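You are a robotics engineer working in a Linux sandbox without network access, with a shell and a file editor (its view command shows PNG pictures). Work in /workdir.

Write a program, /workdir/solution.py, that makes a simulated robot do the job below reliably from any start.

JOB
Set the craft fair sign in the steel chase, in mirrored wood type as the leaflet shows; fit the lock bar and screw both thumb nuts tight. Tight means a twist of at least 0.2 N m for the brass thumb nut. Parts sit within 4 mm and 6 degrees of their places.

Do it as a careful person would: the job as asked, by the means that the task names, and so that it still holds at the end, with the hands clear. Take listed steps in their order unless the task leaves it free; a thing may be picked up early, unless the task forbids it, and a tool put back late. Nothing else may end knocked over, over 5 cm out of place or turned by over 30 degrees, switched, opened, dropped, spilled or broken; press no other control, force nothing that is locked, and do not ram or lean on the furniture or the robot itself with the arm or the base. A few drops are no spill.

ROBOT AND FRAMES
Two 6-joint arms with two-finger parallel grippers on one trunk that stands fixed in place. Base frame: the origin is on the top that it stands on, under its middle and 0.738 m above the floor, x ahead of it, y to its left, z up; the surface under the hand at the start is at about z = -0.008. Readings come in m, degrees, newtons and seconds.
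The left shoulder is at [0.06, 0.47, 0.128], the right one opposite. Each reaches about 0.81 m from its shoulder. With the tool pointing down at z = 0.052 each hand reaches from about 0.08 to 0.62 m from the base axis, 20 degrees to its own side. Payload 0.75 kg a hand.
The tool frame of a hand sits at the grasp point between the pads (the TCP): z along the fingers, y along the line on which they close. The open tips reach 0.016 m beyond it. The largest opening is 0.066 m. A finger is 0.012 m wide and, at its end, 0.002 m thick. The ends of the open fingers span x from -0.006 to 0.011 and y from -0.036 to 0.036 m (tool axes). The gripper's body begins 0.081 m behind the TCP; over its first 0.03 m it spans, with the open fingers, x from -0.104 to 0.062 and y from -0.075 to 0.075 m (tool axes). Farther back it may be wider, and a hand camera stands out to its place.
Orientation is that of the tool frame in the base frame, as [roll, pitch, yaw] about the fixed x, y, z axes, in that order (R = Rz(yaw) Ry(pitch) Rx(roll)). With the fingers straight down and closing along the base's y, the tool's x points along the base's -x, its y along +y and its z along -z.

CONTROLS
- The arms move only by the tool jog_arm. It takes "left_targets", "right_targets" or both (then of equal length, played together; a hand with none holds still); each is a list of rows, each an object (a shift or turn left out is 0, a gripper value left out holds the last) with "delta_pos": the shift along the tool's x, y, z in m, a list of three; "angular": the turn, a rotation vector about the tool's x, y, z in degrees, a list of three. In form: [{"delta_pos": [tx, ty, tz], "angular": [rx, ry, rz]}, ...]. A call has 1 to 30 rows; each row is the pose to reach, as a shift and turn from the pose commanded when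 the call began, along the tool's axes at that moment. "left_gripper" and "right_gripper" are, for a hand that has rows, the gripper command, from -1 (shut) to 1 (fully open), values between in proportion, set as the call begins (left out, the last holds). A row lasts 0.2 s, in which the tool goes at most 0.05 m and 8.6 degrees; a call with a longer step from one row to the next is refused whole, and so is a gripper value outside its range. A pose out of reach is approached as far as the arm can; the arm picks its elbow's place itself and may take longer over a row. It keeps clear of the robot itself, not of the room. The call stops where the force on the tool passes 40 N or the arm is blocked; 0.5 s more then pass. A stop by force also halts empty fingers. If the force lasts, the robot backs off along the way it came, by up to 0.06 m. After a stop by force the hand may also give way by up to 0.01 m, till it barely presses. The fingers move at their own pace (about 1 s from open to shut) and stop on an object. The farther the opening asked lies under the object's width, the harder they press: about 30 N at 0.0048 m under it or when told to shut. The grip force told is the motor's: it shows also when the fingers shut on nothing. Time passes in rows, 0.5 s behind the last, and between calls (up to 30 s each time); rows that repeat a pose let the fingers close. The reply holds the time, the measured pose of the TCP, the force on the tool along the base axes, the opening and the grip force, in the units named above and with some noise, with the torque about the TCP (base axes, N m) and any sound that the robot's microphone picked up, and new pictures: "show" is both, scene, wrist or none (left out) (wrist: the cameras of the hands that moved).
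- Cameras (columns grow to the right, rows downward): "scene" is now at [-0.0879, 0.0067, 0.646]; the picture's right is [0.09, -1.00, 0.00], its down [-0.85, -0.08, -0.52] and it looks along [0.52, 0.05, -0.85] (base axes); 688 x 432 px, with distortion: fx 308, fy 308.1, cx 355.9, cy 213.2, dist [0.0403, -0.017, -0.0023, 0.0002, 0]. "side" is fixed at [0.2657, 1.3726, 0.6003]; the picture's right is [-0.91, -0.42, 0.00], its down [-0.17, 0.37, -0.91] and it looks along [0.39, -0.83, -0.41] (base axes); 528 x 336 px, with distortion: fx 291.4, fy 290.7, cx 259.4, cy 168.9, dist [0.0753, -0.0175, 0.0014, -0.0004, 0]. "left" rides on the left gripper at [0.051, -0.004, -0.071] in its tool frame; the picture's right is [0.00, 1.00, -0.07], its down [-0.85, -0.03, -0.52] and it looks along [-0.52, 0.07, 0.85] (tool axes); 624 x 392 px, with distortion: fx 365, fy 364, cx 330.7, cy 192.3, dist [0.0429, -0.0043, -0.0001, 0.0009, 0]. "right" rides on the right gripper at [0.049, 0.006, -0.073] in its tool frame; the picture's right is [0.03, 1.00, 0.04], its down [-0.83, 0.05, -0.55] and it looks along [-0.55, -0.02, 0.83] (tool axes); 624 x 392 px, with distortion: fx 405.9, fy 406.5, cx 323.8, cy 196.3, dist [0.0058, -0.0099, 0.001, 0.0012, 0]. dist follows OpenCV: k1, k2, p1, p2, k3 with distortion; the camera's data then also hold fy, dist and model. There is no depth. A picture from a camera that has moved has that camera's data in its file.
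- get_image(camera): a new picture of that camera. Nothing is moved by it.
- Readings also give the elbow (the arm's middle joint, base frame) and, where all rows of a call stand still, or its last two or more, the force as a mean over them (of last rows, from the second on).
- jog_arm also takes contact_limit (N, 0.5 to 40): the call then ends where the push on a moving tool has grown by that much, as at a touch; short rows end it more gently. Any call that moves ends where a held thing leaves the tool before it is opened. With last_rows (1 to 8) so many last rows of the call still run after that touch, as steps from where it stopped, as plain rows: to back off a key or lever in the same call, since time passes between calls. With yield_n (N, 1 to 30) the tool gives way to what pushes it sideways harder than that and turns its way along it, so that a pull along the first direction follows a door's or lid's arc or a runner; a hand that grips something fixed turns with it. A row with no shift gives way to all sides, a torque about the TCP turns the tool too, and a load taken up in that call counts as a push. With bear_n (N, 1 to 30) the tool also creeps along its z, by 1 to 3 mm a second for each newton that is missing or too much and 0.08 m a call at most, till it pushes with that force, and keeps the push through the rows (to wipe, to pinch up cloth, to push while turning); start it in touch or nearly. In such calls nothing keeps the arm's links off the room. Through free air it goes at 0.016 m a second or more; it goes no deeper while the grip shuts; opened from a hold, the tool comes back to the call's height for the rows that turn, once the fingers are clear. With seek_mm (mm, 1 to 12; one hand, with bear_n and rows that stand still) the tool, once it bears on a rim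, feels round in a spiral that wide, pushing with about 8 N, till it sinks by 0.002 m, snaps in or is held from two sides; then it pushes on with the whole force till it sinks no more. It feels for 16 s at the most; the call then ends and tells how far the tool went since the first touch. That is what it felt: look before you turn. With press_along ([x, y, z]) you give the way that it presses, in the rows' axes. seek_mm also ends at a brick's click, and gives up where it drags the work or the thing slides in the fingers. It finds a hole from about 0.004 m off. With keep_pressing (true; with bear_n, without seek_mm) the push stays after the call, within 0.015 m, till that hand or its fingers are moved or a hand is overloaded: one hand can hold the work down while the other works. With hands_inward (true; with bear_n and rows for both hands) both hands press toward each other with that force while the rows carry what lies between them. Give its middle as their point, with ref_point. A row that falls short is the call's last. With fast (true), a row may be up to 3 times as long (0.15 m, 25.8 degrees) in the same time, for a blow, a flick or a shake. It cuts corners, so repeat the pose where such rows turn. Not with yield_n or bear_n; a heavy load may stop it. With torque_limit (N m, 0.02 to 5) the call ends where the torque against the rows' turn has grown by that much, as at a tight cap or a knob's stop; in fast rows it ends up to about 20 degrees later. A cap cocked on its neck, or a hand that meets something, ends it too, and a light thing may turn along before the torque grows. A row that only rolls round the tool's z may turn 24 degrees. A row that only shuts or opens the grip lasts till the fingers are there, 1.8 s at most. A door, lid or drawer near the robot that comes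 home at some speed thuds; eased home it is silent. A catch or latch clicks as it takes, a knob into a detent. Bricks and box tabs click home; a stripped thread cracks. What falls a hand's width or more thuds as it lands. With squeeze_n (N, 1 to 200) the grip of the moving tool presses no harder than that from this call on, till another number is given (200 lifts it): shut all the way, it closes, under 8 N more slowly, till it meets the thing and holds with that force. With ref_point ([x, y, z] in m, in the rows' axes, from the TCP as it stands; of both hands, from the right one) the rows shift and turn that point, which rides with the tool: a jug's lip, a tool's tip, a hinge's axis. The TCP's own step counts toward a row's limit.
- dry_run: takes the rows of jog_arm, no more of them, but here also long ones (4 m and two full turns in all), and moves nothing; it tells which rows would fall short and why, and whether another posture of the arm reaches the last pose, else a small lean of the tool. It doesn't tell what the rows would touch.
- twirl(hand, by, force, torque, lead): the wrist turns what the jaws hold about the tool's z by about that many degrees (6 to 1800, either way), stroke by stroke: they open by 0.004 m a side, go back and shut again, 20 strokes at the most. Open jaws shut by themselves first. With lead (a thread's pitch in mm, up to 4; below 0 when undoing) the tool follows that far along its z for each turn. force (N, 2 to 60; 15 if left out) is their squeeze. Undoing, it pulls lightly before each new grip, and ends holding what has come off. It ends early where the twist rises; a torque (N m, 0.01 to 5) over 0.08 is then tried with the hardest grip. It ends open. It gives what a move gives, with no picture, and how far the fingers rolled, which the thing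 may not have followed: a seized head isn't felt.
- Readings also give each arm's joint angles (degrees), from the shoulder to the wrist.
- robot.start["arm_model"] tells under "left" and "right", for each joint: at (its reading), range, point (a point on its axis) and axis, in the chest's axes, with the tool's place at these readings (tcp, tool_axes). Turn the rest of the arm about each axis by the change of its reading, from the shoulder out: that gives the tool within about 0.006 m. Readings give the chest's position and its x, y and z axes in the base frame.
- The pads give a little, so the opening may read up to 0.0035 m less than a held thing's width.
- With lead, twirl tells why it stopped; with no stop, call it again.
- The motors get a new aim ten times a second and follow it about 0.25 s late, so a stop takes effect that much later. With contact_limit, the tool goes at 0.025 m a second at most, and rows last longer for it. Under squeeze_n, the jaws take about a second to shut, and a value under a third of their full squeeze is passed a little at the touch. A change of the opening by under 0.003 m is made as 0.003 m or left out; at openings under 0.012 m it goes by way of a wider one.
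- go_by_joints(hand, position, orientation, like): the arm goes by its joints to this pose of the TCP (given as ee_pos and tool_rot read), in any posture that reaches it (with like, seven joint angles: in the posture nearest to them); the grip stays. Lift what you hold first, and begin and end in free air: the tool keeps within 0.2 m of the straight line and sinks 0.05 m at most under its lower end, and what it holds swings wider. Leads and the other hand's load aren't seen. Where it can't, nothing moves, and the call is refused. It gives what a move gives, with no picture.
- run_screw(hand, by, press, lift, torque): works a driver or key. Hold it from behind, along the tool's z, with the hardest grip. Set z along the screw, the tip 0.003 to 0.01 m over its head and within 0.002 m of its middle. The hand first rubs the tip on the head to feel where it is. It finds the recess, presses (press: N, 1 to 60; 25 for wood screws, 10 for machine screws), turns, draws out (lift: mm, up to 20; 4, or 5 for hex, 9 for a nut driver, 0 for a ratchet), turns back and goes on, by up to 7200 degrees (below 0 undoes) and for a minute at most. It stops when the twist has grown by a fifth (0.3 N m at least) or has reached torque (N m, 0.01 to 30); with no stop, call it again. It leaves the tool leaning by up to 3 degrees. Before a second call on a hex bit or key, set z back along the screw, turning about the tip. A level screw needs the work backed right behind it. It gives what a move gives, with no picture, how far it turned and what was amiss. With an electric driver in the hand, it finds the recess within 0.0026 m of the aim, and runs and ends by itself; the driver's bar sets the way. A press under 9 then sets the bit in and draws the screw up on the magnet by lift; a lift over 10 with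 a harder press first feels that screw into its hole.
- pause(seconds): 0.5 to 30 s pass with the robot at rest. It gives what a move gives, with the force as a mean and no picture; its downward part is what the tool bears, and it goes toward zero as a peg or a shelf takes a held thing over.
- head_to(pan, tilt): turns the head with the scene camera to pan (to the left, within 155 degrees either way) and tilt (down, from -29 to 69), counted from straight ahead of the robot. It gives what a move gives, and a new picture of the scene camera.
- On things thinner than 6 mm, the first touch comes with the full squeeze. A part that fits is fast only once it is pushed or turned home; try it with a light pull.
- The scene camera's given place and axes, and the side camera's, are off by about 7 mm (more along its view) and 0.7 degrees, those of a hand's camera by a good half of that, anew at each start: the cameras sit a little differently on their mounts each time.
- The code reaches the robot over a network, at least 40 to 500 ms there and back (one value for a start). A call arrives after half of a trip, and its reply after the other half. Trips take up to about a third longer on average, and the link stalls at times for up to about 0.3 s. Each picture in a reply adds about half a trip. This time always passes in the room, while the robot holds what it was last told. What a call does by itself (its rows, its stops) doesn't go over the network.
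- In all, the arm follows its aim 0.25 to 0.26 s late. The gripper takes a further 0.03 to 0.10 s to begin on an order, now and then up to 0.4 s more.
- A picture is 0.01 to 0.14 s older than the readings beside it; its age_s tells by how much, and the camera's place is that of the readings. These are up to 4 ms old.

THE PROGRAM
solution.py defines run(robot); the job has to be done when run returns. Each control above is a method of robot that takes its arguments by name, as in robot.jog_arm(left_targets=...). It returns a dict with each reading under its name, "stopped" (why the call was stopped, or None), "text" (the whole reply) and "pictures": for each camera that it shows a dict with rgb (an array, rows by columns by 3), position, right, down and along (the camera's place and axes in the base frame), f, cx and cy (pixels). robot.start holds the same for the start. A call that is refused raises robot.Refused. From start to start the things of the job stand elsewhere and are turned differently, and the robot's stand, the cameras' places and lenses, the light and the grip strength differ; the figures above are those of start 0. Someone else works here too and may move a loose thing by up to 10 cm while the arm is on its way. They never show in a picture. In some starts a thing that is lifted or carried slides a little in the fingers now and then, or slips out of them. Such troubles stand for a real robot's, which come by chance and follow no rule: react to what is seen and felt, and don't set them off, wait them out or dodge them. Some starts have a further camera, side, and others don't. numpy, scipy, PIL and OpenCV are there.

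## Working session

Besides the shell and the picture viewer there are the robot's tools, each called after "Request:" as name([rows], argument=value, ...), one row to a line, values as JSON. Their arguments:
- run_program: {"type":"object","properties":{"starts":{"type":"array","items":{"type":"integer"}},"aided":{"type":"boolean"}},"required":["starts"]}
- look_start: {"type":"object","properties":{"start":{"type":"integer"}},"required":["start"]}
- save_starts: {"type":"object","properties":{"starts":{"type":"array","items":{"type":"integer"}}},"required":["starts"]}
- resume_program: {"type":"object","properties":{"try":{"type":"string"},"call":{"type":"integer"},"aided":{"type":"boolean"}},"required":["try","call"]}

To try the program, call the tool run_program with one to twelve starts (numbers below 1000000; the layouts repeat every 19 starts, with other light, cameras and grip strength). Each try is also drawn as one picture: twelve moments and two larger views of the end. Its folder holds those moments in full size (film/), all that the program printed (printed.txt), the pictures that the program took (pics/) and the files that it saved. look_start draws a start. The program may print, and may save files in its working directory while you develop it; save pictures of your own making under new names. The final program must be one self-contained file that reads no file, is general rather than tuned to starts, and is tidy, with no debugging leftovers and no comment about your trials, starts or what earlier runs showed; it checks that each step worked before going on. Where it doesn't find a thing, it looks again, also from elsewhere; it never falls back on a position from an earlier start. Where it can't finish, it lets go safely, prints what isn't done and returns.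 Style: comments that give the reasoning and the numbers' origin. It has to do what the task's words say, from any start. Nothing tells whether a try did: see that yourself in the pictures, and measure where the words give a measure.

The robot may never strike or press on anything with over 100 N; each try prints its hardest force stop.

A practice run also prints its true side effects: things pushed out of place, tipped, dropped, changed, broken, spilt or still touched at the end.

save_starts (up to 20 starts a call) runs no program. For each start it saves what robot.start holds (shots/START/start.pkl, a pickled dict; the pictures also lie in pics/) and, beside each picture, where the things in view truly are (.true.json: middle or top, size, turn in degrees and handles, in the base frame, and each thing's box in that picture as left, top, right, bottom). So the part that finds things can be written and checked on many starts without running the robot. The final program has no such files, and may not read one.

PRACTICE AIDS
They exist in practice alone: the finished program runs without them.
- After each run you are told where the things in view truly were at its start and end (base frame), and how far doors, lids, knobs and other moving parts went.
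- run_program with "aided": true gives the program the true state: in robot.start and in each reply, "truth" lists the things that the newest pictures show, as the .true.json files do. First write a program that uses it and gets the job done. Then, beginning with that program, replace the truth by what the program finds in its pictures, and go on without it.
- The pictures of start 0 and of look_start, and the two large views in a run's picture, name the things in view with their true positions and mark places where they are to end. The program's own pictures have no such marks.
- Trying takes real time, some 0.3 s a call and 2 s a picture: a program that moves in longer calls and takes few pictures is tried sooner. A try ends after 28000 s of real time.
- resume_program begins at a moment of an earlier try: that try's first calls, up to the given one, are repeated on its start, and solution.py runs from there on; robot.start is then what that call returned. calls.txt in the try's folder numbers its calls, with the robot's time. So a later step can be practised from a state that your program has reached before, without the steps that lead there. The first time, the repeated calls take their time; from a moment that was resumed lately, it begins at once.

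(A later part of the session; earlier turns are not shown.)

```bash
cd /workdir && cat src/00_header.py src/10_geometry.py src/20_kinematics.py src/60_arm.py
```

```text
"""Sets the craft fair sign: ten blocks of wood type, the lock bar and two thumb nuts.

The arms' readings are off by millimetres and degrees, the line of type has 3 mm of play and the
bar 0.3 mm. So all is measured with the hands' cameras against the grid printed on the work board:
each picture tells where the hand truly is, and outlines fitted to the pictures tell where the
parts are, on the bench and in the fingers.

Lengths are in mm and poses are 4 x 4 matrices. Unless told otherwise they are in the board's
frame: origin in the middle of its top, x away from the robot, y to the left, z up.
"""

import contextlib
import copy
import functools
import itertools
from dataclasses import dataclass, field, replace

import cv2
import numpy as np
from scipy.ndimage import gaussian_filter1d
from scipy.spatial.transform import Rotation
# ------------------------------------------------------------------------------------------------
# Geometry
# ------------------------------------------------------------------------------------------------

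X, Y, Z = np.eye(3)
DEGREE = np.pi / 180
norm, inverse = np.linalg.norm, np.linalg.inv


def frame(axes, origin):
    pose = np.eye(4)
    pose[:3, :3], pose[:3, 3] = axes, origin
    return pose


def shift(x, y, z):
    return frame(np.eye(3), (x, y, z))


def spin(vector):
    return cv2.Rodrigues(np.array(vector, float))[0]


def turn(axis, degrees):
    return frame(spin(axis * degrees * DEGREE), 0)


def carry(pose, points):
    """Points given in a pose's own axes, in the frame that the pose is given in."""
    return np.asarray(points, float) @ pose[:3, :3].T + pose[:3, 3]


def moved(pose, offset):
    return frame(pose[:3, :3], pose[:3, 3] + offset)


def nudge(pose, step):
    """A step is a shift and a turn (radians) about the pose's own origin, in the parent's axes."""
    return frame(spin(step[3:6]) @ pose[:3, :3], pose[:3, 3] + step[:3])


def gap(start, end):
    """The step from one pose to another."""
    rotation = Rotation.from_matrix(end[:3, :3] @ start[:3, :3].T)
    return np.r_[end[:3, 3] - start[:3, 3], rotation.as_rotvec()]


def apart(one, other):
    """The distance and the angle, in degrees, between two poses."""
    step = gap(one, other)
    return norm(step[:3]), norm(step[3:]) / DEGREE


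def unit(vectors):
    return vectors / np.maximum(norm(vectors, axis=-1, keepdims=True), 1e-12)


def angle(one, other):
    return np.arccos(np.clip(unit(one) @ unit(other), -1, 1)) / DEGREE


def aligned(pose, direction, wanted):
    """The pose turned the shortest way about its origin so that a direction becomes another."""
    return nudge(pose, np.r_[0, 0, 0, unit(np.cross(direction, wanted)) * angle(direction, wanted) * DEGREE])


def box_distance(points, low, high):
    """How far points lie outside a box; negative inside."""
    beyond = np.maximum(low - points, points - high)
    return norm(np.maximum(beyond, 0), axis=-1) + np.minimum(beyond.max(axis=-1), 0)


def lattice(low, high, spacing):
    """Points that fill a box, its faces and corners included."""
    steps = [np.linspace(a, b, int(np.ceil((b - a) / spacing)) + 1) for a, b in zip(low, high)]
    return np.array(list(itertools.product(*steps)))


def sample_lines(lines, spacing):
    """Points along straight lines, clear of the corners, and the lines' directions there."""
    points, tangents = [], []
    for start, end in np.array(lines, float):
        count = max(1, int(norm(end - start) / spacing))
        points.append(np.linspace(start, end, count + 2)[1:-1])
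        tangents.append(np.tile(unit(end - start), (count, 1)))
    return np.vstack(points), np.vstack(tangents)


def sample_circle(centre, radius, count):
    around = np.linspace(0, 2 * np.pi, count, endpoint=False)
    outward = np.c_[np.cos(around), np.sin(around), np.zeros(count)]
    return centre + radius * outward, np.cross(Z, outward)
# ------------------------------------------------------------------------------------------------
# The arms' build
# ------------------------------------------------------------------------------------------------

# Link lengths as robot.start["arm_model"] gives them. Joints are counted from the shoulder out
# (waist, shoulder, elbow, forearm roll, wrist pitch, hand roll) and are in degrees.
UPPER_ARM = np.array([59.55, 0, 300])
FOREARM = 300
HAND = 199.7
# Inside the joints' ranges, and clear of the straight elbow and wrist, where the arm locks up.
JOINT_LOW = np.array([-165, -60, 30, -120, 20, -165])
JOINT_HIGH = np.array([165, 65, 165, 120, 119, 165])


class Linkage:
    """The ideal arm in the robot's base frame. Side is 1 for the left arm, -1 for the right."""

    def __init__(self, side):
        self.sense = -side
        self.shoulder = np.array([60, 470 * side, 128.0])

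    def chain(self, joints):
        """The tool's pose, and each joint's axis and a point on it."""
        roll = self.sense * Z
        links = zip(joints, (roll, Y, Y, roll, Y, roll), (0 * Z, UPPER_ARM, FOREARM * Z, 0 * Z, 0 * Z, HAND * Z))
        rotation, place, axes, pivots = np.eye(3), self.shoulder, [], []
        for joint, axis, link in links:
            axes.append(rotation @ axis)
            pivots.append(place)
            rotation = rotation @ spin(axis * joint * DEGREE)
            place = place + rotation @ link
        return frame(rotation, place), np.array(axes), np.array(pivots)

    def tool(self, joints):
        return self.chain(joints)[0]

    def joints(self, tool):
        """The joints for a pose, elbow up. A pose out of reach gives a straight elbow."""
        wrist = tool[:3, 3] - HAND * tool[:3, 2] - self.shoulder
        upper, crank = norm(UPPER_ARM), np.arctan2(UPPER_ARM[0], UPPER_ARM[2])
        bend = np.arccos(np.clip((wrist @ wrist - upper**2 - FOREARM**2) / (2 * upper * FOREARM), -1, 1))
        lean = np.arctan2(norm(wrist[:2]), wrist[2])
        lean -= np.arctan2(FOREARM * np.sin(bend), upper + FOREARM * np.cos(bend))
        waist = np.arctan2(wrist[1], wrist[0])
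        rest = (spin(Z * waist) @ spin(Y * (lean + bend))).T @ tool[:3, :3]
        return np.degrees([
            self.sense * waist, lean - crank, bend + crank,
            self.sense * np.arctan2(rest[1, 2], rest[0, 2]),
            np.arccos(np.clip(rest[2, 2], -1, 1)),
            self.sense * np.arctan2(rest[2, 1], -rest[2, 0])])

    def loads(self, joints):
        """The torque of the arm's weight on each joint in N m, with some 8 N for each link."""
        tool, axes, pivots = self.chain(joints)
        ends = np.vstack([pivots[1:4], tool[:3, 3]])
        levers = (ends[1:] + ends[:-1])[:, None] / 2 - pivots
        carried = np.arange(6) <= np.array([[1], [2], [4]])
        return ((np.cross(levers, -0.008 * Z) * axes).sum(axis=2) * carried).sum(axis=0)

    @staticmethod
    def friction(joints):
        """How far each joint sags from its command, and how far it trails it when it moves.

        Both are read minus commanded angles, fitted to the level reach of the two links in m.
        """
        upper = (spin(Y * joints[1] * DEGREE) @ UPPER_ARM)[0] / 1000
        fore = FOREARM / 1000 * np.sin((joints[1] + joints[2]) * DEGREE)
        sag = np.array([0, 2.8 * upper + 2.1 * fore, 1.4 * fore, 0, 0, 0])
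        trail = np.array([0.18, 0.2 + 1.9 * abs(upper + fore / 2), 0.43, 0.17, 0.25, 0.17])
        return sag, trail


def joint_room(joints):
    """How many degrees are left to the nearest limit; negative beyond it."""
    return min((joints - JOINT_LOW).min(), (JOINT_HIGH - joints).min())
# ------------------------------------------------------------------------------------------------
# Moving the arms
# ------------------------------------------------------------------------------------------------

FULL_OPENING = 66
FINGERTIP = np.array([PAD_MIDDLE, 0, TIP])
TOOL_DOWN = turn(Y, 180)


class Stuck(Exception):
    """The job can't go on; the message tells what isn't done."""


class Rig:
    """The robot and its newest readings. Its moves are for one arm or for both together."""

    def __init__(self, robot):
        self.robot, self.reply = robot, robot.start
        self.arms = [Arm(self, "left", 1), Arm(self, "right", -1)]

    def call(self, control, **arguments):
        self.reply = getattr(self.robot, control)(**arguments)
        return self.reply

    def jog(self, commands, opening=None, **options):
        """Plays each arm's commanded poses; False if the robot stopped short."""
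        count = max(map(len, commands.values()))
        for first in range(0, count, 30):
            arguments = {}
            for arm, poses in commands.items():
                poses = (poses + count * poses[-1:])[first:min(first + 30, count)]
                steps = [gap(np.eye(4), inverse(arm.command) @ pose) for pose in poses]
                arguments[f"{arm.name}_targets"] = [
                    {"delta_pos": (step[:3] / 1000).tolist(), "angular": (step[3:] / DEGREE).tolist()} for step in steps]
                if opening is not None:
                    arguments[f"{arm.name}_gripper"] = float(2 * opening / FULL_OPENING - 1)
                arm.command = poses[-1]
            reply = self.call("jog_arm", **arguments, **options)
            if reply["stopped"] or "out of reach" in reply["text"]:
                for arm in self.arms if reply["stopped"] else commands:
                    arm.lose_command()
                return False
        return True

    def grip(self, arms, opening):
        """Sets the fingers and waits for them: at times they begin only when the call is over."""
        for _ in range(4):
            self.jog({arm: 2 * arm.at_rest() for arm in arms}, opening)
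            if all(abs(arm.opening - opening) < 3 if opening else arm.squeezes for arm in arms):
                break

    def glide(self, routes, pace=6, **options):
        """Moves each hand along straight lines through its true poses, at about so many mm a row."""
        routes = {arm: [arm.reading, *map(arm.locator.reading_for, poses)] for arm, poses in routes.items()}
        paths = {arm: [] for arm in routes}
        for legs in zip(*map(itertools.pairwise, routes.values())):
            shares = eased(3 + max(max(np.multiply(apart(*leg), (1, 3))) for leg in legs) / pace)
            for arm, (start, end) in zip(routes, legs):
                paths[arm] += [arm.linkage.joints(nudge(start, share * gap(start, end))) for share in shares]
        return self.jog({arm: arm.commands(path) for arm, path in paths.items()}, **options)

    def settle(self, targets, level, over=1.2, under=1.2):
        """Brings the fingertips to within so many mm beside, over and under their places at the targets."""
        for _ in range(5):
            goals = {arm: arm.correction(target, level, over, under) for arm, target in targets.items()}
            commands = {arm: arm.commands([arm.joints_for(goal)]) for arm, goal in goals.items() if goal is not None}
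            if not commands or not self.jog(commands):
                break


def eased(count):
    """Shares of a way for so many rows, with a soft start and end."""
    time = np.arange(1, int(count) + 1) / int(count)
    return time**2 * (3 - 2 * time)


class Arm:
    """Moves a hand to true poses. Rows count from the commanded pose, so that is kept track of."""

    def __init__(self, rig, name, side):
        self.rig, self.name, self.side = rig, name, side
        self.linkage = Linkage(side)
        self.locator = Locator(self.linkage)
        self.command, self.in_step = self.reading, False

    @property
    def reading(self):
        axes = Rotation.from_euler("xyz", self.rig.reply[f"{self.name}_tool_rot"], degrees=True).as_matrix()
        return frame(axes, 1000 * np.array(self.rig.reply[f"{self.name}_ee_pos"]))

    @property
    def joints(self):
        return self.linkage.joints(self.reading)

    @property
    def pose(self):
        return self.locator.true_pose(self.reading)

    @property
    def opening(self):
        return 1000 * self.rig.reply[f"{self.name}_width"]

    @property
    def squeezes(self):
        # The full grip is about 30 N.
        return self.rig.reply[f"{self.name}_grasp_force"] > 18

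    def joints_for(self, pose):
        return self.linkage.joints(self.locator.reading_for(pose))

    def rough_joints(self, pose):
        """Good to some degrees, which the joint limits allow for, and quick enough for planning."""
        return self.linkage.joints(inverse(self.locator.base) @ pose)

    def stretch(self, points):
        return norm((points - carry(self.locator.base, self.linkage.shoulder))[..., :2], axis=-1)

    def lose_command(self):
        """After a stop both arms are commanded to where they are; after a row out of reach, roughly so."""
        self.command, self.in_step = self.reading, False

    def regain_command(self):
        """A move by joints sets the command outright. It needs free air."""
        if not self.in_step:
            turned = Rotation.from_matrix(self.command[:3, :3]).as_euler("xyz", degrees=True)
            with contextlib.suppress(self.rig.robot.Refused):
                self.rig.call("go_by_joints", hand=self.name, position=(self.command[:3, 3] / 1000).tolist(),
                              orientation=turned.tolist(), like=np.insert(self.joints, 2, 0).tolist())
                self.in_step = True

    def commands(self, path):
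        """The commanded poses that take the joints along a path, ahead of it by sag and friction."""
        at, poses = self.joints, [self.command]
        aim = at - self.linkage.friction(at)[0]
        for goal in path:
            sag, trail = self.linkage.friction(goal)
            way = np.sign(goal - at) * (abs(goal - at) > 0.05)
            lead = goal - sag + way * trail
            if len(path) == 1:
                # A correction: a joint that stuck short needs its command moved on in any case.
                lead = way * np.maximum(way * lead, way * (self.linkage.joints(self.command) + goal - at))
            aim, at = np.where(way, lead, aim), np.where(way, goal, at)
            last, step = poses[-1], gap(poses[-1], self.linkage.tool(aim))
            rows = int(max(norm(step[:3]) / 48, norm(step[3:]) / DEGREE / 8.3)) + 1
            poses += [nudge(last, step * (row + 1) / rows) for row in range(rows)]
        return poses[1:]

    def at_rest(self):
        """The command that just bears the arm's weight. A joint left straining at its friction creeps."""
        return self.commands([self.joints])

    def swing(self, goal, outward=0, upward=0):
        """The joints' path to a goal, even in reach and height but for a bulge of so many mm."""
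        start, shoulder = self.joints, self.linkage.shoulder
        ends = np.array([self.linkage.tool(joints)[:3, 3] - shoulder for joints in (start, goal)])
        length = norm(ends[1] - ends[0]) + 2 * (outward + upward)
        path = []
        for share in eased(4 + max(length / 22, abs(goal - start).max() / 5, (ends[0] - ends[1])[2] / 12)):
            pose, bulge = self.linkage.tool(start + share * (goal - start)), np.sin(np.pi * share)
            reach = np.interp(share, (0, 1), norm(ends[:, :2], axis=1)) + bulge * outward
            height = np.interp(share, (0, 1), ends[:, 2]) + bulge * upward
            pose[:3, 3] = shoulder + reach * unit((pose[:3, 3] - shoulder) * (1, 1, 0)) + height * Z
            path.append(self.linkage.joints(pose))
        return path

    def correction(self, target, level, over, under):
        """The pose to aim at so that the fingertips get to their place; None if they are there.

        The joints stick and slip by a fifth of a degree, which is 2 mm from the shoulder but a
        third of that from the wrist. So the wrist takes up what is left.
        """
        pose = self.pose
        tip, wrist = carry(pose, FINGERTIP), carry(pose, -HAND * Z)
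        error = carry(target, FINGERTIP) - tip
        if not -over < error[2] < under:
            return target
        target, error = moved(target, -error[2] * Z), error * (1, 1, 0)
        twist = gap(pose, target)[3:] @ pose[:3, 2] / DEGREE
        if norm(error) < level and abs(twist) < 1:
            return None
        if norm(error) > 3.5:
            return target
        return aligned(pose @ shift(0, 0, -HAND), tip - wrist, tip + error - wrist) @ shift(0, 0, HAND) @ turn(Z, twist)

    def follow(self, path, **options):
        return self.rig.jog({self: self.commands(path)}, **options)

    def glide(self, *targets, **options):
        return self.rig.glide({self: targets}, **options)

    def picture(self):
        self.rig.jog({self: self.at_rest()}, show="wrist")
        return View(self.rig.reply["pictures"][self.name], self.reading, self.opening)

    def look(self):
        view = self.picture()
        self.locator.locate(view)
        return view
```

```bash
cd /workdir && cat src/65_bench.py src/70_shop.py src/90_run.py
```

```text
# ------------------------------------------------------------------------------------------------
# What lies where, and where there is room for a hand
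# ------------------------------------------------------------------------------------------------


@functools.cache
def hand_points(opening):
    """Points on a hand in its tool frame, and the distance that each should keep from things."""
    fingers = []
    for depth in (0, 4, 8, 14, 22, 32, 45, 60):
        back, out = depth * INNER_EDGE, depth * OUTER_EDGE
        finger = lattice((PAD_X[0] + back[0], opening / 2, TIP - depth),
                         (PAD_X[1] + out[0], opening / 2 + TIP_THICKNESS + out[1], TIP - depth), 4 + depth / 5)
        fingers += [finger, finger * (1, -1, 1)]
    # The gripper's body as the robot's description gives it, the camera and the wrist.
    bulk = [lattice((-104, -75, -111), (62, 75, -81), 30), lattice((35, -22, -80), (68, 22, -64), 22),
            lattice((-35, -35, -230), (35, 35, -140), 45)]
    points = np.vstack(fingers + bulk)
    return points, np.clip(0.08 * (TIP - points[:, 2]), 0, 8)


def surroundings(points, base):
    """How far points are from all that isn't a part, given the pose of the robot's base frame."""
    far = 2000
    robot = carry(inverse(base), points)
    pole = norm(robot[:, :2], axis=1)
    mirrored = np.c_[robot[:, 0] - 60, abs(robot[:, 1]) - 470, robot[:, 2]]
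    waist = norm(mirrored[:, :2], axis=1)
    return np.min([
        points[:, 2] - TABLE,
        box_distance(points, np.r_[-BOARD, -far], np.r_[BOARD, 0]),
        # The leaflet stands 15 mm or more behind the board and leans back by 33 degrees.
        np.maximum(0.85 * (BOARD[0] + 15 - points[:, 0]) + 0.52 * (points[:, 2] - TABLE), abs(points[:, 1]) - 300),
        # Other people's things, up to 100 mm high, may lie beyond the board's right end.
        np.maximum(0.8 * (points[:, 1] + BOARD[1] + 50) + 0.6 * (points[:, 2] - TABLE), points[:, 2] - 90),
        # The head's pole and its foot; each arm's plate, foot and shoulder. These are as large as
        # dry_run shows that the robot keeps clear of them.
        pole - 40, np.maximum(pole - 62, robot[:, 2] - 70),
        box_distance(mirrored, np.array([-far, -106, -far]), np.array([112, 106, 6])),
        np.maximum(waist - 113, robot[:, 2] - 88), np.maximum(waist - 55, robot[:, 2] - 200)], axis=0)


def slot(index):
    """A block's place in the chase's frame, with the line packed against its first end."""
    along = SLOT_END - sum(BLOCK_WIDTHS[sign] for sign in LINE[:index]) - BLOCK_WIDTHS[LINE[index]] / 2
    return np.array([RAIL_FACE - BLOCK_LENGTH / 2, along, PLATE_TOP])


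class Bench:
    """The parts where they were last seen."""

    def __init__(self):
        self.parts = []
        # The tool's poses at which a grip has failed.
        self.misses = []

    def of(self, *shapes):
        return [part for part in self.parts if part.shape in shapes]

    @property
    def blocks(self):
        return self.of(*BLOCKS.values())

    @property
    def chase(self):
        return self.of(CHASE)[0]

    @property
    def scale(self):
        return self.chase.scale

    def in_chase(self, nominal):
        """The pose at a place of the chase, with the chase's axes."""
        return frame(self.chase.pose[:3, :3], self.chase.point(nominal))

    def place(self, index):
        """The pose of a block in the line: its top points to the rail."""
        return self.in_chase(slot(index)) @ turn(Z, -90)

    def off_place(self, block, index):
        """How far a block is from a place in the line: mm along the chase's axes, and degrees."""
        place = self.place(index)
        degrees = min(apart(place @ turn(Z, way), block.pose)[1] for way in block.shape.ways)
        return np.r_[gap(place, block.pose)[:3] @ self.chase.pose[:3, :3], degrees]

    def block_in(self, index):
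        """The block that stands in a place of the line, if the right one does, near enough to be pushed home."""
        blocks = self.of(BLOCKS[LINE[index]])
        return next((block for block in blocks if (abs(self.off_place(block, index)) < (6, 6, 2, 10)).all()), None)

    @property
    def line(self):
        return [self.block_in(index) for index in range(len(LINE))]

    def stud_top(self, side):
        return self.chase.point((STUD_X, side * STUD_Y, STUD_TOP))

    def sits_on(self, nut, side):
        offset = nut.pose[:3, 3] - self.stud_top(side)
        return nut.shape is NUT and norm(offset[:2]) < 4 and offset[2] < -1.5

    def nut_on(self, side):
        return next((part for part in self.parts if self.sits_on(part, side)), None)

    def distance(self, points, base, ignore=()):
        near = [part for part in self.parts if part not in ignore and part.distance(points[0]) < 220]
        return np.min([surroundings(points, base), *(part.distance(points) for part in near)], axis=0)

    def room(self, arm, tool, opening, ignore=()):
        """How many mm a hand has to spare at a pose."""
        points, margins = hand_points(round(opening))
        return (self.distance(carry(tool, points), arm.locator.base, ignore) - margins).min()

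    def reachable(self, arm, tool, opening, ignore=(), room=0):
        """Whether a hand can get to a pose. Where it has failed twice, something unseen is in the way."""
        return (joint_room(arm.rough_joints(tool)) > 0 and self.room(arm, tool, opening, ignore) > room
                and sum(max(apart(tool, missed)) < 6 for missed in self.misses) < 2)

    def note(self, part):
        """Takes a part in, in place of what was thought to lie on its spot."""
        self.parts = [other for other in self.parts if other.shape is CHASE or part.distance(other.middle) > 0] + [part]

    def strike(self, part):
        self.parts = [other for other in self.parts if other is not part]

    def note_in_line(self, index, views):
        """Takes in the right block as standing in its place of the line, if a picture shows that."""
        guess = self.block_in(index) or Part(BLOCKS[LINE[index]], self.place(index), self.scale)
        for view in sorted(views, key=lambda view: norm(view.eye - guess.middle)):
            if found := readings(guess, [view]) and seen_in_line(guess, view):
                self.note(replace(found, packed=False))
                return True
        return False

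    def note_small_parts(self, views, base):
        """Takes in the blocks and nuts that pictures show, and strikes blocks that they show to be gone.

        What has been fitted is known from closer looks, so it is left as it is.
        """
        for index, block in enumerate(self.line):
            if not block:
                self.note_in_line(index, views)
        fitted = list(filter(None, [*self.line, self.nut_on(1), self.nut_on(-1)]))
        for block in self.blocks:
            scores = readings(block, views)
            if block not in fitted and scores and scores[-1] < 0.4:
                self.strike(block)
        for part in find_nuts(views, self.scale) + find_blocks(views, self.scale):
            if surroundings(part.middle[None], base) > 0 and all(other.distance(part.middle) > 0 for other in fitted):
                self.note(part)

        def vacant(spot):
            return self.distance(np.array([spot + 15 * Z]), base) > 4

        for sign, shape in BLOCKS.items():
            if len(views) > 1 and len(self.of(shape)) < LINE.count(sign):
                self.parts += filter(None, [find_unread(views, shape, self.scale, vacant)])

    def recheck(self, part, view):
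        """Measures a part anew in a close picture. If it isn't where it was, it is struck."""
        found = None
        if isinstance(part.shape, Block) and part.lean < 8 and self.chase.distance(part.pose[:3, 3]) < 3:
            found = seen_in_line(part, view)
        for side in (1, -1):
            if self.sits_on(part, side):
                found = seen_on_stud(part, self.stud_top(side), view)
        if not found:
            reach = norm(part.middle - view.eye)
            view = without(view, [block for block in self.blocks if norm(block.middle - view.eye) < reach], 0)
            found = seen_again(part, view)
            found = found and levelled(found, view)
        self.strike(part)
        if found:
            part.pose = found.pose
            self.note(part)
        return bool(found)

    def move_chase(self, pose):
        """Gives the chase a new pose. What stands in it goes along; all these parts are returned."""
        change = pose @ inverse(self.chase.pose)
        inside = [part for part in self.parts if self.chase.distance(part.pose[:3, 3]) < 3]
        for part in inside:
            part.pose = change @ part.pose
        return inside

    def fit_chase(self, views, *limits, held=()):
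        others = [part for part in (*self.parts, *held) if part is not self.chase]
        views = [without(view, others, 2) for view in views]
        return fit(self.chase, views, *limits), sum(len(self.chase.outline(view)[0]) for view in views)

    def recheck_chase(self, view, *held):
        """Measures the chase anew in a close picture. Its edges may be faint, so only a small shift is believed."""
        found, points = self.fit_chase([view], (1.5, 1.5, 0, 0, 0, 0.2, 0), held=held)
        note('  chase', six(gap(self.chase.pose, found.pose))[[0, 1, 5]], found.support, points)  #DEV
        if found.support > 0.6:
            self.move_chase(found.pose)
        elif found.support < 0.3 and points > 40:
            raise Stuck("the chase is not where it was seen")

    def refind_chase(self, views):
        """Measures the chase anew in pictures of its whole length, as it may have been pushed."""
        found = best(self.fit_chase(views, LYING, reaches)[0] for reaches in ((3, 2, 1, 0.7), (10, 7, 4, 2, 1, 0.7)))
        note('  whole chase', six(gap(self.chase.pose, found.pose))[[0, 1, 5]], found.support)  #DEV
        if found.support < 0.5:
            raise Stuck("the chase is not where it was seen")
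        self.move_chase(found.pose)


def without(view, parts, margin):
    """The view with some parts, and a margin in mm round them, taken out of its free area."""
    view = copy.copy(view)
    view.free = view.free.copy()
    for part in parts:
        low, high = part.shape.boxes[0]
        points = part.point(lattice(low - margin, high + margin, 40))
        points = points[(points - view.eye) @ view.camera[:3, 2] > 20]
        if len(points):
            cv2.fillConvexPoly(view.free, cv2.convexHull(view.project(points).astype(np.int32)), 0)
    return view
# ------------------------------------------------------------------------------------------------
# Getting about and looking
# ------------------------------------------------------------------------------------------------

# The first looks, in the base frame: a picture from OVERVIEW mm covers about this spacing.
OVERVIEW = 280
SURVEY = {"left": (540, 380, 220, 60), "right": (-110, -280)}
SURVEY_AHEAD = (150, 275, 400)
# The ray, in the camera's axes, on which a thing is well clear of the fingers and the picture's rim.
AIM = unit(np.array([0, -0.24, 1]))


class Shop:
    """The robot at the bench."""

    def __init__(self, robot):
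        self.rig, self.bench = Rig(robot), Bench()
        self.arms = self.rig.arms
        self.parked = set()
        # The moves whose part is in the fingers.
        self.held = ()

    @staticmethod
    def parking(arm):
        """In the base frame: high before its own shoulder, out of the other arm's reach."""
        return shift(300, 420 * arm.side, 250) @ TOOL_DOWN

    @property
    def base(self):
        return self.arms[0].locator.base

    @property
    def last_spot(self):
        """Where the hand that is at work is."""
        return min((arm.pose[:3, 3] for arm in self.arms), key=lambda spot: spot[2])

    def park(self, arm):
        if arm not in self.parked:
            self.move(arm, arm.locator.base @ self.parking(arm))
            self.parked.add(arm)

    def move(self, arm, tool, opening=None):
        """Takes a hand through free air, by the flattest path that has room."""
        arm.regain_command()
        goal, choices = arm.joints_for(tool), []
        for bulge in ((0, 0), (0, 25), (50, 25), (0, 60), (100, 60)):
            path = arm.swing(goal, *bulge)
            rooms = [self.bench.room(arm, arm.locator.true_pose(arm.linkage.tool(joints)), arm.opening) for joints in path]
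            choices.append((min(rooms), path))
            if min(rooms) > min(22, rooms[0] - 2, rooms[-1] - 2):
                break
        self.parked.discard(arm)
        return arm.follow(max(choices, key=lambda choice: choice[0])[1], opening=opening)

    def travel(self, arm, tool, opening=None):
        """Like move, with the other arm out of the way."""
        for other in self.arms:
            if other is not arm:
                self.park(other)
        return self.move(arm, tool, opening)

    def look_at(self, point, distance=OVERVIEW, arms=None, toward_eye=Z):
        """Brings a camera to where it sees a point from about a direction; gives the arm, if any can."""
        choices = []
        for arm, yaw, pitch in itertools.product(arms or self.arms, range(0, 360, 15), range(-30, 31, 10)):
            tool = turn(Z, yaw) @ TOOL_DOWN @ turn(Y, pitch)
            tool[:3, 3] = point - carry(tool @ arm.locator.mount, distance * AIM)
            joints, camera = arm.rough_joints(tool), tool @ arm.locator.mount
            if joint_room(joints) > 0:
                # Off the wanted direction is bad, and so is a long way or a view off the grid.
                beyond = camera[:3, 3] + camera[:3, 2] * camera[2, 3] / max(0.1, -camera[2, 2])
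                cost = max(10, angle(camera[:3, 3] - point, toward_eye)) + abs(joints - arm.joints).max() / 25
                cost += np.maximum(abs(beyond[:2]) - BOARD + 60, 0).sum() / 8 + 6 * (arm in self.parked)
                choices.append((cost + 5 * abs(np.sin(yaw * DEGREE)), arm, tool))
        for _, arm, tool in sorted(choices, key=lambda choice: choice[0]):
            if self.bench.room(arm, tool, FULL_OPENING) > 20:
                self.travel(arm, tool, FULL_OPENING)
                return arm
        return None

    def look_round(self, part):
        """Pictures of a part from close by: from behind its face, from the side and from before it."""
        before = unit(part.pose[:3, 2] * (1, 1, 0) + 0.01 * X)
        arms = (self.look_at(part.middle, 200, toward_eye=Z + 0.6 * side) for side in (-before, np.cross(Z, before), before))
        return [arm.look() for arm in arms if arm]

    def overview(self, arm):
        """Pictures of an arm's side of the bench. The first ones also calibrate its camera."""
        places = [(x, y, 10) for column, y in enumerate(SURVEY[arm.name]) for x in SURVEY_AHEAD[::(-1) ** column]]
        for aside in (0, 70, -70):
            views = [arm.picture() for place in carry(arm.locator.base, places) if self.look_at(place + aside * Y, arms=[arm])]
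            if arm.locator.calibrate(views):
                return views
        raise Stuck("the work board was not found")

    def survey(self):
        """Parks the hands, looks over the bench and finds the chase and all else that shows."""
        for arm in 2 * self.arms:
            if not arm.in_step:
                arm.command = self.parking(arm)
                arm.regain_command()
                self.parked.add(arm)
        for arm in self.arms:
            if arm.locator.mount is None:
                arm.locator.mount = arm.picture().camera
        views = [view for arm in self.arms for view in self.overview(arm)]
        bench = self.bench
        chase = self.search(find_chase, np.zeros(3), views)
        if not chase:
            raise Stuck("the chase was not found")
        # If the chase has been moved, what was in it has gone along.
        inside = bench.move_chase(chase.pose) if bench.of(CHASE) else [chase]
        bench.parts, bench.misses = list(inside), []
        if not bench.of(BAR):
            bench.parts += filter(None, [find_bar(views, chase.scale)])
        bench.note_small_parts(views, self.base)
        self.search(lambda _: len(bench.blocks) >= len(LINE), np.zeros(3), views)
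        note('survey', bench.scale, ''.join(b.shape.sign for b in bench.blocks), len(bench.of(NUT)), len(bench.of(BAR)))  #DEV

    def search(self, find, around, views=()):
        """Looks at ever more of the bench, outward from a spot, till find gives something for the views."""
        views = list(views)
        cells = BENCH.reshape(-1, 3)
        unseen = (surroundings(cells + 20 * Z, self.base) > 5) & (abs(cells[:, :2]) < BOARD + 100).all(axis=1)
        unseen = unseen.reshape(ON_BOARD.shape)
        fresh = views
        while True:
            for view in fresh:
                unseen &= cv2.erode(from_above(view, view.free, 15)[1].astype(np.uint8), disc(25)) == 0
            found = find(views)
            if found or not unseen.any():
                return found
            spots = BENCH[unseen]
            nearest = spots[norm(spots - around, axis=1).argmin()]
            unseen &= norm(BENCH - nearest, axis=2) > 40
            arm = self.look_at(spots[norm(spots - nearest, axis=1) < 70].mean(axis=0) + 15 * Z)
            fresh = [arm.look()] if arm else []
            views = views + fresh
            note('search', nearest)  #DEV
            if fresh and self.bench.of(CHASE):
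                self.bench.note_small_parts(views[-6:], self.base)
# ------------------------------------------------------------------------------------------------
# The job
# ------------------------------------------------------------------------------------------------


def lock_up(shop, tight):
    """Does all that is still to be done, in the leaflet's order. Tight lists the finished studs."""
    for attempt in itertools.count():
        if bar_fitted(shop.bench):
            break
        if attempt == 7:
            raise Stuck("the lock bar would not go on the studs")
        # A bar that didn't go on may have pushed the type, so that is looked over before each try.
        set_line(shop)
        fit_bar(shop)
        put_away(shop)
    for side in (1, -1):
        if side not in tight:
            screw_nut(shop, side)
            tight.append(side)
    if not all(shop.bench.line):
        raise Stuck("a block is not seen in its place behind the lock bar")


def work(shop, tight):
    """What seems impossible may be down to a mistaken look, so it gets two fresh starts."""
    for fresh_starts in (2, 1, 0):
        try:
            shop.survey()
            return lock_up(shop, tight)
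        except Stuck as trouble:
            note('STUCK', trouble)  #DEV
            if not fresh_starts:
                raise trouble
            put_away(shop)


def run(robot):
    shop, tight = Shop(robot), []
    try:
        work(shop, tight)
        print("The sign is set, the lock bar is on and both thumb nuts are tight.")
    except (Stuck, robot.Refused) as trouble:
        bench = shop.bench
        placed, bar = (sum(map(bool, bench.line)), bar_fitted(bench)) if bench.of(CHASE) else (0, False)
        print(f"Not done: {trouble}. {len(LINE) - placed} of {len(LINE)} blocks are not set, "
              f"the lock bar is {'on' if bar else 'not on'}, and {2 - len(tight)} of 2 thumb nuts are not tight.")
    with contextlib.suppress(robot.Refused):
        put_away(shop)
        for arm in shop.arms:
            shop.park(arm)
```

```bash
cd /workdir && cat src/72_handle.py
```

```text
# ------------------------------------------------------------------------------------------------
# Taking parts and putting them down
# ------------------------------------------------------------------------------------------------

# Tilted by more than this, the gripper's body would come down to the bench.
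MOST_TILT = 38


@dataclass(eq=False)
class Move:
    """A way to take a part: the tool's pose and the part's width there, and the part's pose to be.

    If that is in the chase, the chase is given too.
    """

    arm: Arm
    part: Part
    tool: np.ndarray
    width: float
    target: np.ndarray = None
    chase: Part = None

    def __post_init__(self):
        # The part's pose in the tool frame: as planned at first, later as seen.
        self.grip = inverse(self.tool) @ self.part.pose
        self.seat = self.chase and inverse(self.chase.pose) @ self.target
        self.opening = self.width + 12

    def there(self, offset=0):
        """The tool's pose that holds the part at its target, or shifted from it."""
        return moved(self.target, offset) @ inverse(self.grip)

    @property
    def error(self):
        """How far the held part is from its target."""
        return gap(self.target, self.arm.pose @ self.grip)[:3]

    @property
    def holds(self):
        # The pads give by up to 3.5 mm.
        return -4.5 < self.arm.opening - self.width < 1.5

    def possible(self, bench, tool, ignore=()):
        poses = tool, above(tool), backed_off(tool)
        return all(bench.reachable(self.arm, pose, self.opening, [self.part, *ignore], 0.5) for pose in poses)

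    @property
    def cost(self):
        """Tilt is bad, and so are joints near their limits and, a little, a long way to the part."""
        joints = [self.arm.rough_joints(tool) for tool in (self.tool, self.there())]
        cramped = max(0, 12 - min(map(joint_room, joints)))
        return angle(self.tool[:3, 2], -Z) + cramped + abs(joints[0] - self.arm.joints).max() / 60


def above(tool, least=42):
    """Lifted to where a held part passes 10 mm or more over the type and the studs."""
    return moved(tool, max(least, 76 - tool[2, 3]) * Z)


def backed_off(tool):
    """As high as above, but drawn back along the fingers, so that the camera still sees their place."""
    return tool @ shift(0, 0, (above(tool)[2, 3] - tool[2, 3]) / tool[2, 2])


def tool_at(point, closing, tilt):
    """The tool with its fingertips at a point, as steep as the closing line allows, then tilted."""
    forward = unit(closing * closing[2] - Z)
    return frame(np.c_[np.cross(closing, forward), closing, forward], point) @ turn(Y, tilt) @ shift(*-FINGERTIP)


def resting(part, axes, spot):
    """The part with these axes on the bench, its middle over a spot."""
    posed = replace(part, pose=frame(axes, 0))
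    return replace(part, pose=frame(axes, spot - (*posed.middle[:2], posed.body()[:, 2].min())))


def toppled(part):
    """The part as it will lie on the board when it is let go."""
    axes = part.pose[:3, :3].T
    up = axes[2] if part.lean < part.shape.rights_itself else max((*axes, *-axes), key=lambda axis: axis[2])
    return resting(part, aligned(part.pose, up, Z)[:3, :3], part.middle * (1, 1, 0))


def free_spots(bench, part):
    spots = lattice(np.r_[30 - BOARD, 0], np.r_[BOARD - 30, 0], 15)
    return spots[np.min([other.distance(spots + 5 * Z) for other in bench.parts if other is not part], axis=0) > 40]


def lies_free(bench, part):
    body = part.body(20)
    return (abs(body[:, :2]) < BOARD).all() and all(other.distance(body).min() > 15 for other in bench.parts)


def rightings(bench, arms, part):
    """Ways to take a part, the easiest first, each with the axes at which to let go of it.

    A part that lies face down gets as far as its side. One that is hemmed in beside the board may
    have to be lifted onto the board as it lies.
    """
    ways = []
    tilts = np.linspace(-MOST_TILT, MOST_TILT, 7)
    # The fingertips reach just past the part's middle, but in the chase they stay above the rail.
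    depth = -3 if bench.chase.distance(part.middle) < 15 else 2
    for arm, (line, width), flip, tilt in itertools.product(arms, part.shape.grips, (1, -1), tilts):
        closing = flip * part.pose[:3, :3] @ line
        if abs(closing[2]) > 0.75:
            continue
        move = Move(arm, part, tool_at(part.middle, closing, tilt) @ shift(0, 0, depth), part.scale * width)
        if not move.possible(bench, move.tool):
            continue
        if part.lean > 60 and ground(part.middle) < 0:
            ways.append((1000 + abs(tilt), move, part.pose[:3, :3]))
        back, across = -move.tool[:3, 2], np.cross(closing, part.pose[:3, 2])
        for up in (across, -across) if part.lean > 120 else (part.pose[:3, 2],):
            short = max(0, angle(back, up) - MOST_TILT - 0.5)
            if short < part.shape.rights_itself:
                up = spin(unit(np.cross(up, back)) * short * DEGREE) @ up
                cost = max(angle(back, Z), angle(back, up)) + 2 * short + replace(move, target=part.pose).cost / 2
                ways.append((cost, move, aligned(part.pose, up, Z)[:3, :3]))
    return [way[1:] for way in sorted(ways, key=lambda way: way[0])]


def staging_move(shop, part, goal, onward):
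    """A way to put a part down face up on a free spot, from where onward has a move for it.

    That rights a part that leans or lies on its side, and hands one over to the other arm.
    """
    bench, spots = shop.bench, free_spots(shop.bench, part)
    fetcher = min(shop.arms, key=lambda arm: arm.stretch(goal))
    rest = copy.copy(bench)
    rest.strike(part)
    for move, axes in rightings(bench, shop.arms, part):
        # A good spot is near the way, and from 250 to 510 mm before the shoulders of both arms.
        costs = norm(spots - goal, axis=1) + 1.2 * norm(spots - part.middle, axis=1)
        costs += sum(np.maximum(abs(arm.stretch(spots) - 380) - 130, 0) ** 2 / 8 for arm in (move.arm, fetcher))
        for yaw, spot in itertools.product(sorted(range(-180, 180, 30), key=abs), spots[np.argsort(costs)[:48:3]]):
            lain = resting(part, spin(Z * yaw * DEGREE) @ axes, spot)
            move.target = lain.pose
            if lies_free(rest, lain) and move.possible(rest, move.there()) and (lain.lean > 60 or onward(rest, toppled(lain))):
                return move
    raise Stuck(f"no hand can take the {part.shape.name} where it lies")


def look_closer(shop, part):
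    """From afar, how a small part leans or lies can't be told for sure. Gives it as seen from close by."""
    if part.lean < 8 or part.shape is BAR:
        return part
    views = shop.look_round(part)
    shop.bench.strike(part)
    shop.bench.note_small_parts(views, shop.base)
    return next((other for other in shop.bench.of(part.shape) if norm(other.middle - part.middle) < 20), None)


def approach(shop, part, plan):
    """Brings a hand over a part and gives the move planned from a close look; None if it is gone."""
    move = plan()
    for attempt in range(4):
        arm, before = move.arm, copy.copy(part)
        note('move', part.shape.name, part.middle.round(), round(part.lean), arm.name, bool(move.chase), move.target[:3, 3].round(), 'tilt', round(angle(move.tool[:3, 2], -Z)), round(angle(move.there()[:3, 2], -Z)))  #DEV
        shop.travel(arm, backed_off(move.tool), FULL_OPENING)
        view = arm.look()
        if shop.bench.chase.distance(part.middle) < 20:
            shop.bench.recheck_chase(view)
        if not shop.bench.recheck(part, view):
            note('  GONE')  #DEV
            return None
        if attempt and max(apart(before.pose, part.pose)) < 3:
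            # Of two ways that are about as good, each may seem the better one from the other's place.
            move.tool = moved(move.tool, (part.middle - before.middle) * (1, 1, 0))
            return move
        move = plan()
        if move.arm is arm and max(apart(arm.pose, backed_off(move.tool))) < 16:
            return move
    return None


def take(shop, *moves):
    """Grips a part with one hand or both; False, with the hands lifted again, if that fails."""
    rig, arms = shop.rig, [move.arm for move in moves]
    rig.grip(arms, moves[0].opening)
    down = rig.glide({move.arm: [move.tool @ shift(0, 0, -18), move.tool] for move in moves})
    note('  down', *[six(gap(m.tool, m.arm.pose))[:3] for m in moves])  #DEV
    # A hand that stays some mm short has come down on something.
    if down and all(gap(move.tool, move.arm.pose)[2] < 4 for move in moves):
        rig.settle({move.arm: move.tool for move in moves}, 1.2, under=4)
        rig.grip(arms, 0)
        note('  shut', *[f'{m.arm.opening - m.width:.1f} {six(gap(m.tool, m.arm.pose))[:3]} {rig.reply[m.arm.name + "_grasp_force"]}' for m in moves])  #DEV
        if all(move.holds for move in moves):
            shop.held = moves
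            return True
    note('  MISSED')  #DEV
    shop.bench.misses += [move.tool for move in moves]
    let_go(shop, *moves)
    return False


def let_go(shop, *moves):
    shop.held = ()
    shop.rig.grip([move.arm for move in moves], max(move.opening for move in moves))
    shop.rig.glide({move.arm: [backed_off(move.arm.pose)] for move in moves}, 8)


def check_grip(shop, move):
    """Measures the part in the fingers, and the chase in the same picture; False if it isn't held."""
    if not move.holds:
        note('  SLIPPED OUT', move.arm.opening)  #DEV
        return False
    if move.part.shape is BAR:
        # Held by its middle it shows just two edges, which don't tell how far away it is.
        return True
    view = move.arm.look()
    held = seen_again(replace(move.part, pose=move.arm.pose @ move.grip), view)
    note('  held', held and six(gap(move.grip, inverse(move.arm.pose) @ held.pose)), held and held.support)  #DEV
    if not held:
        # To put it on a free spot, the planned grip is good enough.
        return not move.chase
    move.part.pose, move.grip = held.pose, inverse(move.arm.pose) @ held.pose
    if move.chase:
        shop.bench.recheck_chase(view, move.part)
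        move.target = move.chase.pose @ move.seat
    return True


def bring(shop, move):
    """Carries the gripped part to above its target; False if it got out of hand on the way."""
    shop.bench.strike(move.part)
    lifted = move.arm.glide(above(move.tool), pace=8) and move.holds
    return lifted and shop.travel(move.arm, above(move.there())) and check_grip(shop, move)


def slip_on(shop, moves, rise, depth):
    """Lowers each hand's hole by depth over its stud, whose top is rise above the move's target.

    The studs' chamfer takes up 1 mm. Under pressure the soft joints would jump by more than that,
    so a part that lands on a stud's top is lifted again for a new aim.
    """
    rig = shop.rig
    for attempt in range(12):
        rig.glide({move.arm: [move.there((rise + 3.5) * Z)] for move in moves}, 4)
        if not all(check_grip(shop, move) for move in moves):
            return False
        # From the fourth try on the aim spirals outward, in case the pictures mislead.
        aside = 0.4 * np.sqrt(max(0, attempt - 2)) * turn(Z, 137 * attempt)[:3, 0]
        rig.settle({move.arm: move.there(aside + (rise + 2) * Z) for move in moves}, 0.45)
        note('  over stud', *[m.error - rise * Z for m in moves])  #DEV
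        rig.glide({move.arm: [moved(move.arm.pose, aside + (rise - depth) * Z - move.error)] for move in moves}, 2)
        note('  on stud', *[m.error - rise * Z for m in moves])  #DEV
        # A part that was pushed up in the fingers would pass for one that sank.
        if not all(check_grip(shop, move) for move in moves if move.error[2] < rise - 2.3):
            return False
        moves = [move for move in moves if move.error[2] > rise - 2.3 or norm(move.error[:2]) > 3]
        if not moves:
            return True
    return False


def release(shop, move):
    """Lets go of a part at its target and looks where it has come to lie; gives the picture.

    The bar and a block whose sign wasn't read take more than one picture, so they are sought anew.
    """
    let_go(shop, move)
    part, view = move.part, move.arm.look()
    part.pose = move.target
    if move.chase:
        shop.bench.recheck_chase(view, part)
    else:
        part.pose = toppled(part).pose
    if not part.unread and part.shape is not BAR:
        shop.bench.recheck(part, view)
    note('  placed', part in shop.bench.parts, six(gap(move.target, part.pose)))  #DEV
    return view


def stage(shop, move):
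    if take(shop, move) and bring(shop, move):
        # A leaning part has to touch the board, or it slides off the lower finger and tips the wrong way.
        move.arm.glide(move.there(-2 * Z), pace=4)
        release(shop, move)


def fetch(shop, part, goal, direct):
    """Grips a part for the move that direct gives for it, and gives that move.

    If there is none, the part is put down where there will be one, and None is given.
    """
    move = approach(shop, part, lambda: direct(shop.bench, part) or staging_move(shop, part, goal, direct))
    if move and not move.chase:
        stage(shop, move)
    return move if move and move.chase and take(shop, move) else None


def set_down_poses(bench, move):
    """The tool's poses that hold a part, turned as it is, just over a free spot; the nearest first."""
    spots, hand = free_spots(bench, move.part), move.arm.pose
    for height, spot in itertools.product((2, 6, 12), spots[np.argsort(norm(spots - hand[:3, 3], axis=1))[:120]]):
        lain = resting(move.part, (hand @ move.grip)[:3, :3], spot + height * Z)
        if lies_free(bench, lain) and move.possible(bench, lain.pose @ inverse(move.grip)):
            yield lain.pose @ inverse(move.grip)


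def put_away(shop):
    """Frees the hands after a move that failed. What is still in them is let go just over the bench."""
    moves, bench = shop.held, shop.bench
    if not moves:
        return
    note('  PUT AWAY', [m.arm.opening for m in moves])  #DEV
    for move in moves:
        bench.strike(move.part)
    if moves[0].part.shape is NUT and norm(moves[0].error) < 3:
        # Its thread may have taken, and would lift the chase.
        let_go(shop, *moves)
        return
    shop.rig.glide({move.arm: [above(move.arm.pose, 0)] for move in moves})
    if all(move.arm.opening < 6 for move in moves):
        shop.held = ()
        return
    if len(moves) == 2:
        shop.rig.glide({move.arm: [above(move.tool), moved(move.tool, 2 * Z)] for move in moves})
    else:
        tool = next(set_down_poses(bench, moves[0]), moves[0].tool)
        shop.travel(moves[0].arm, above(tool))
        moves[0].arm.glide(tool, pace=4)
    let_go(shop, *moves)
```

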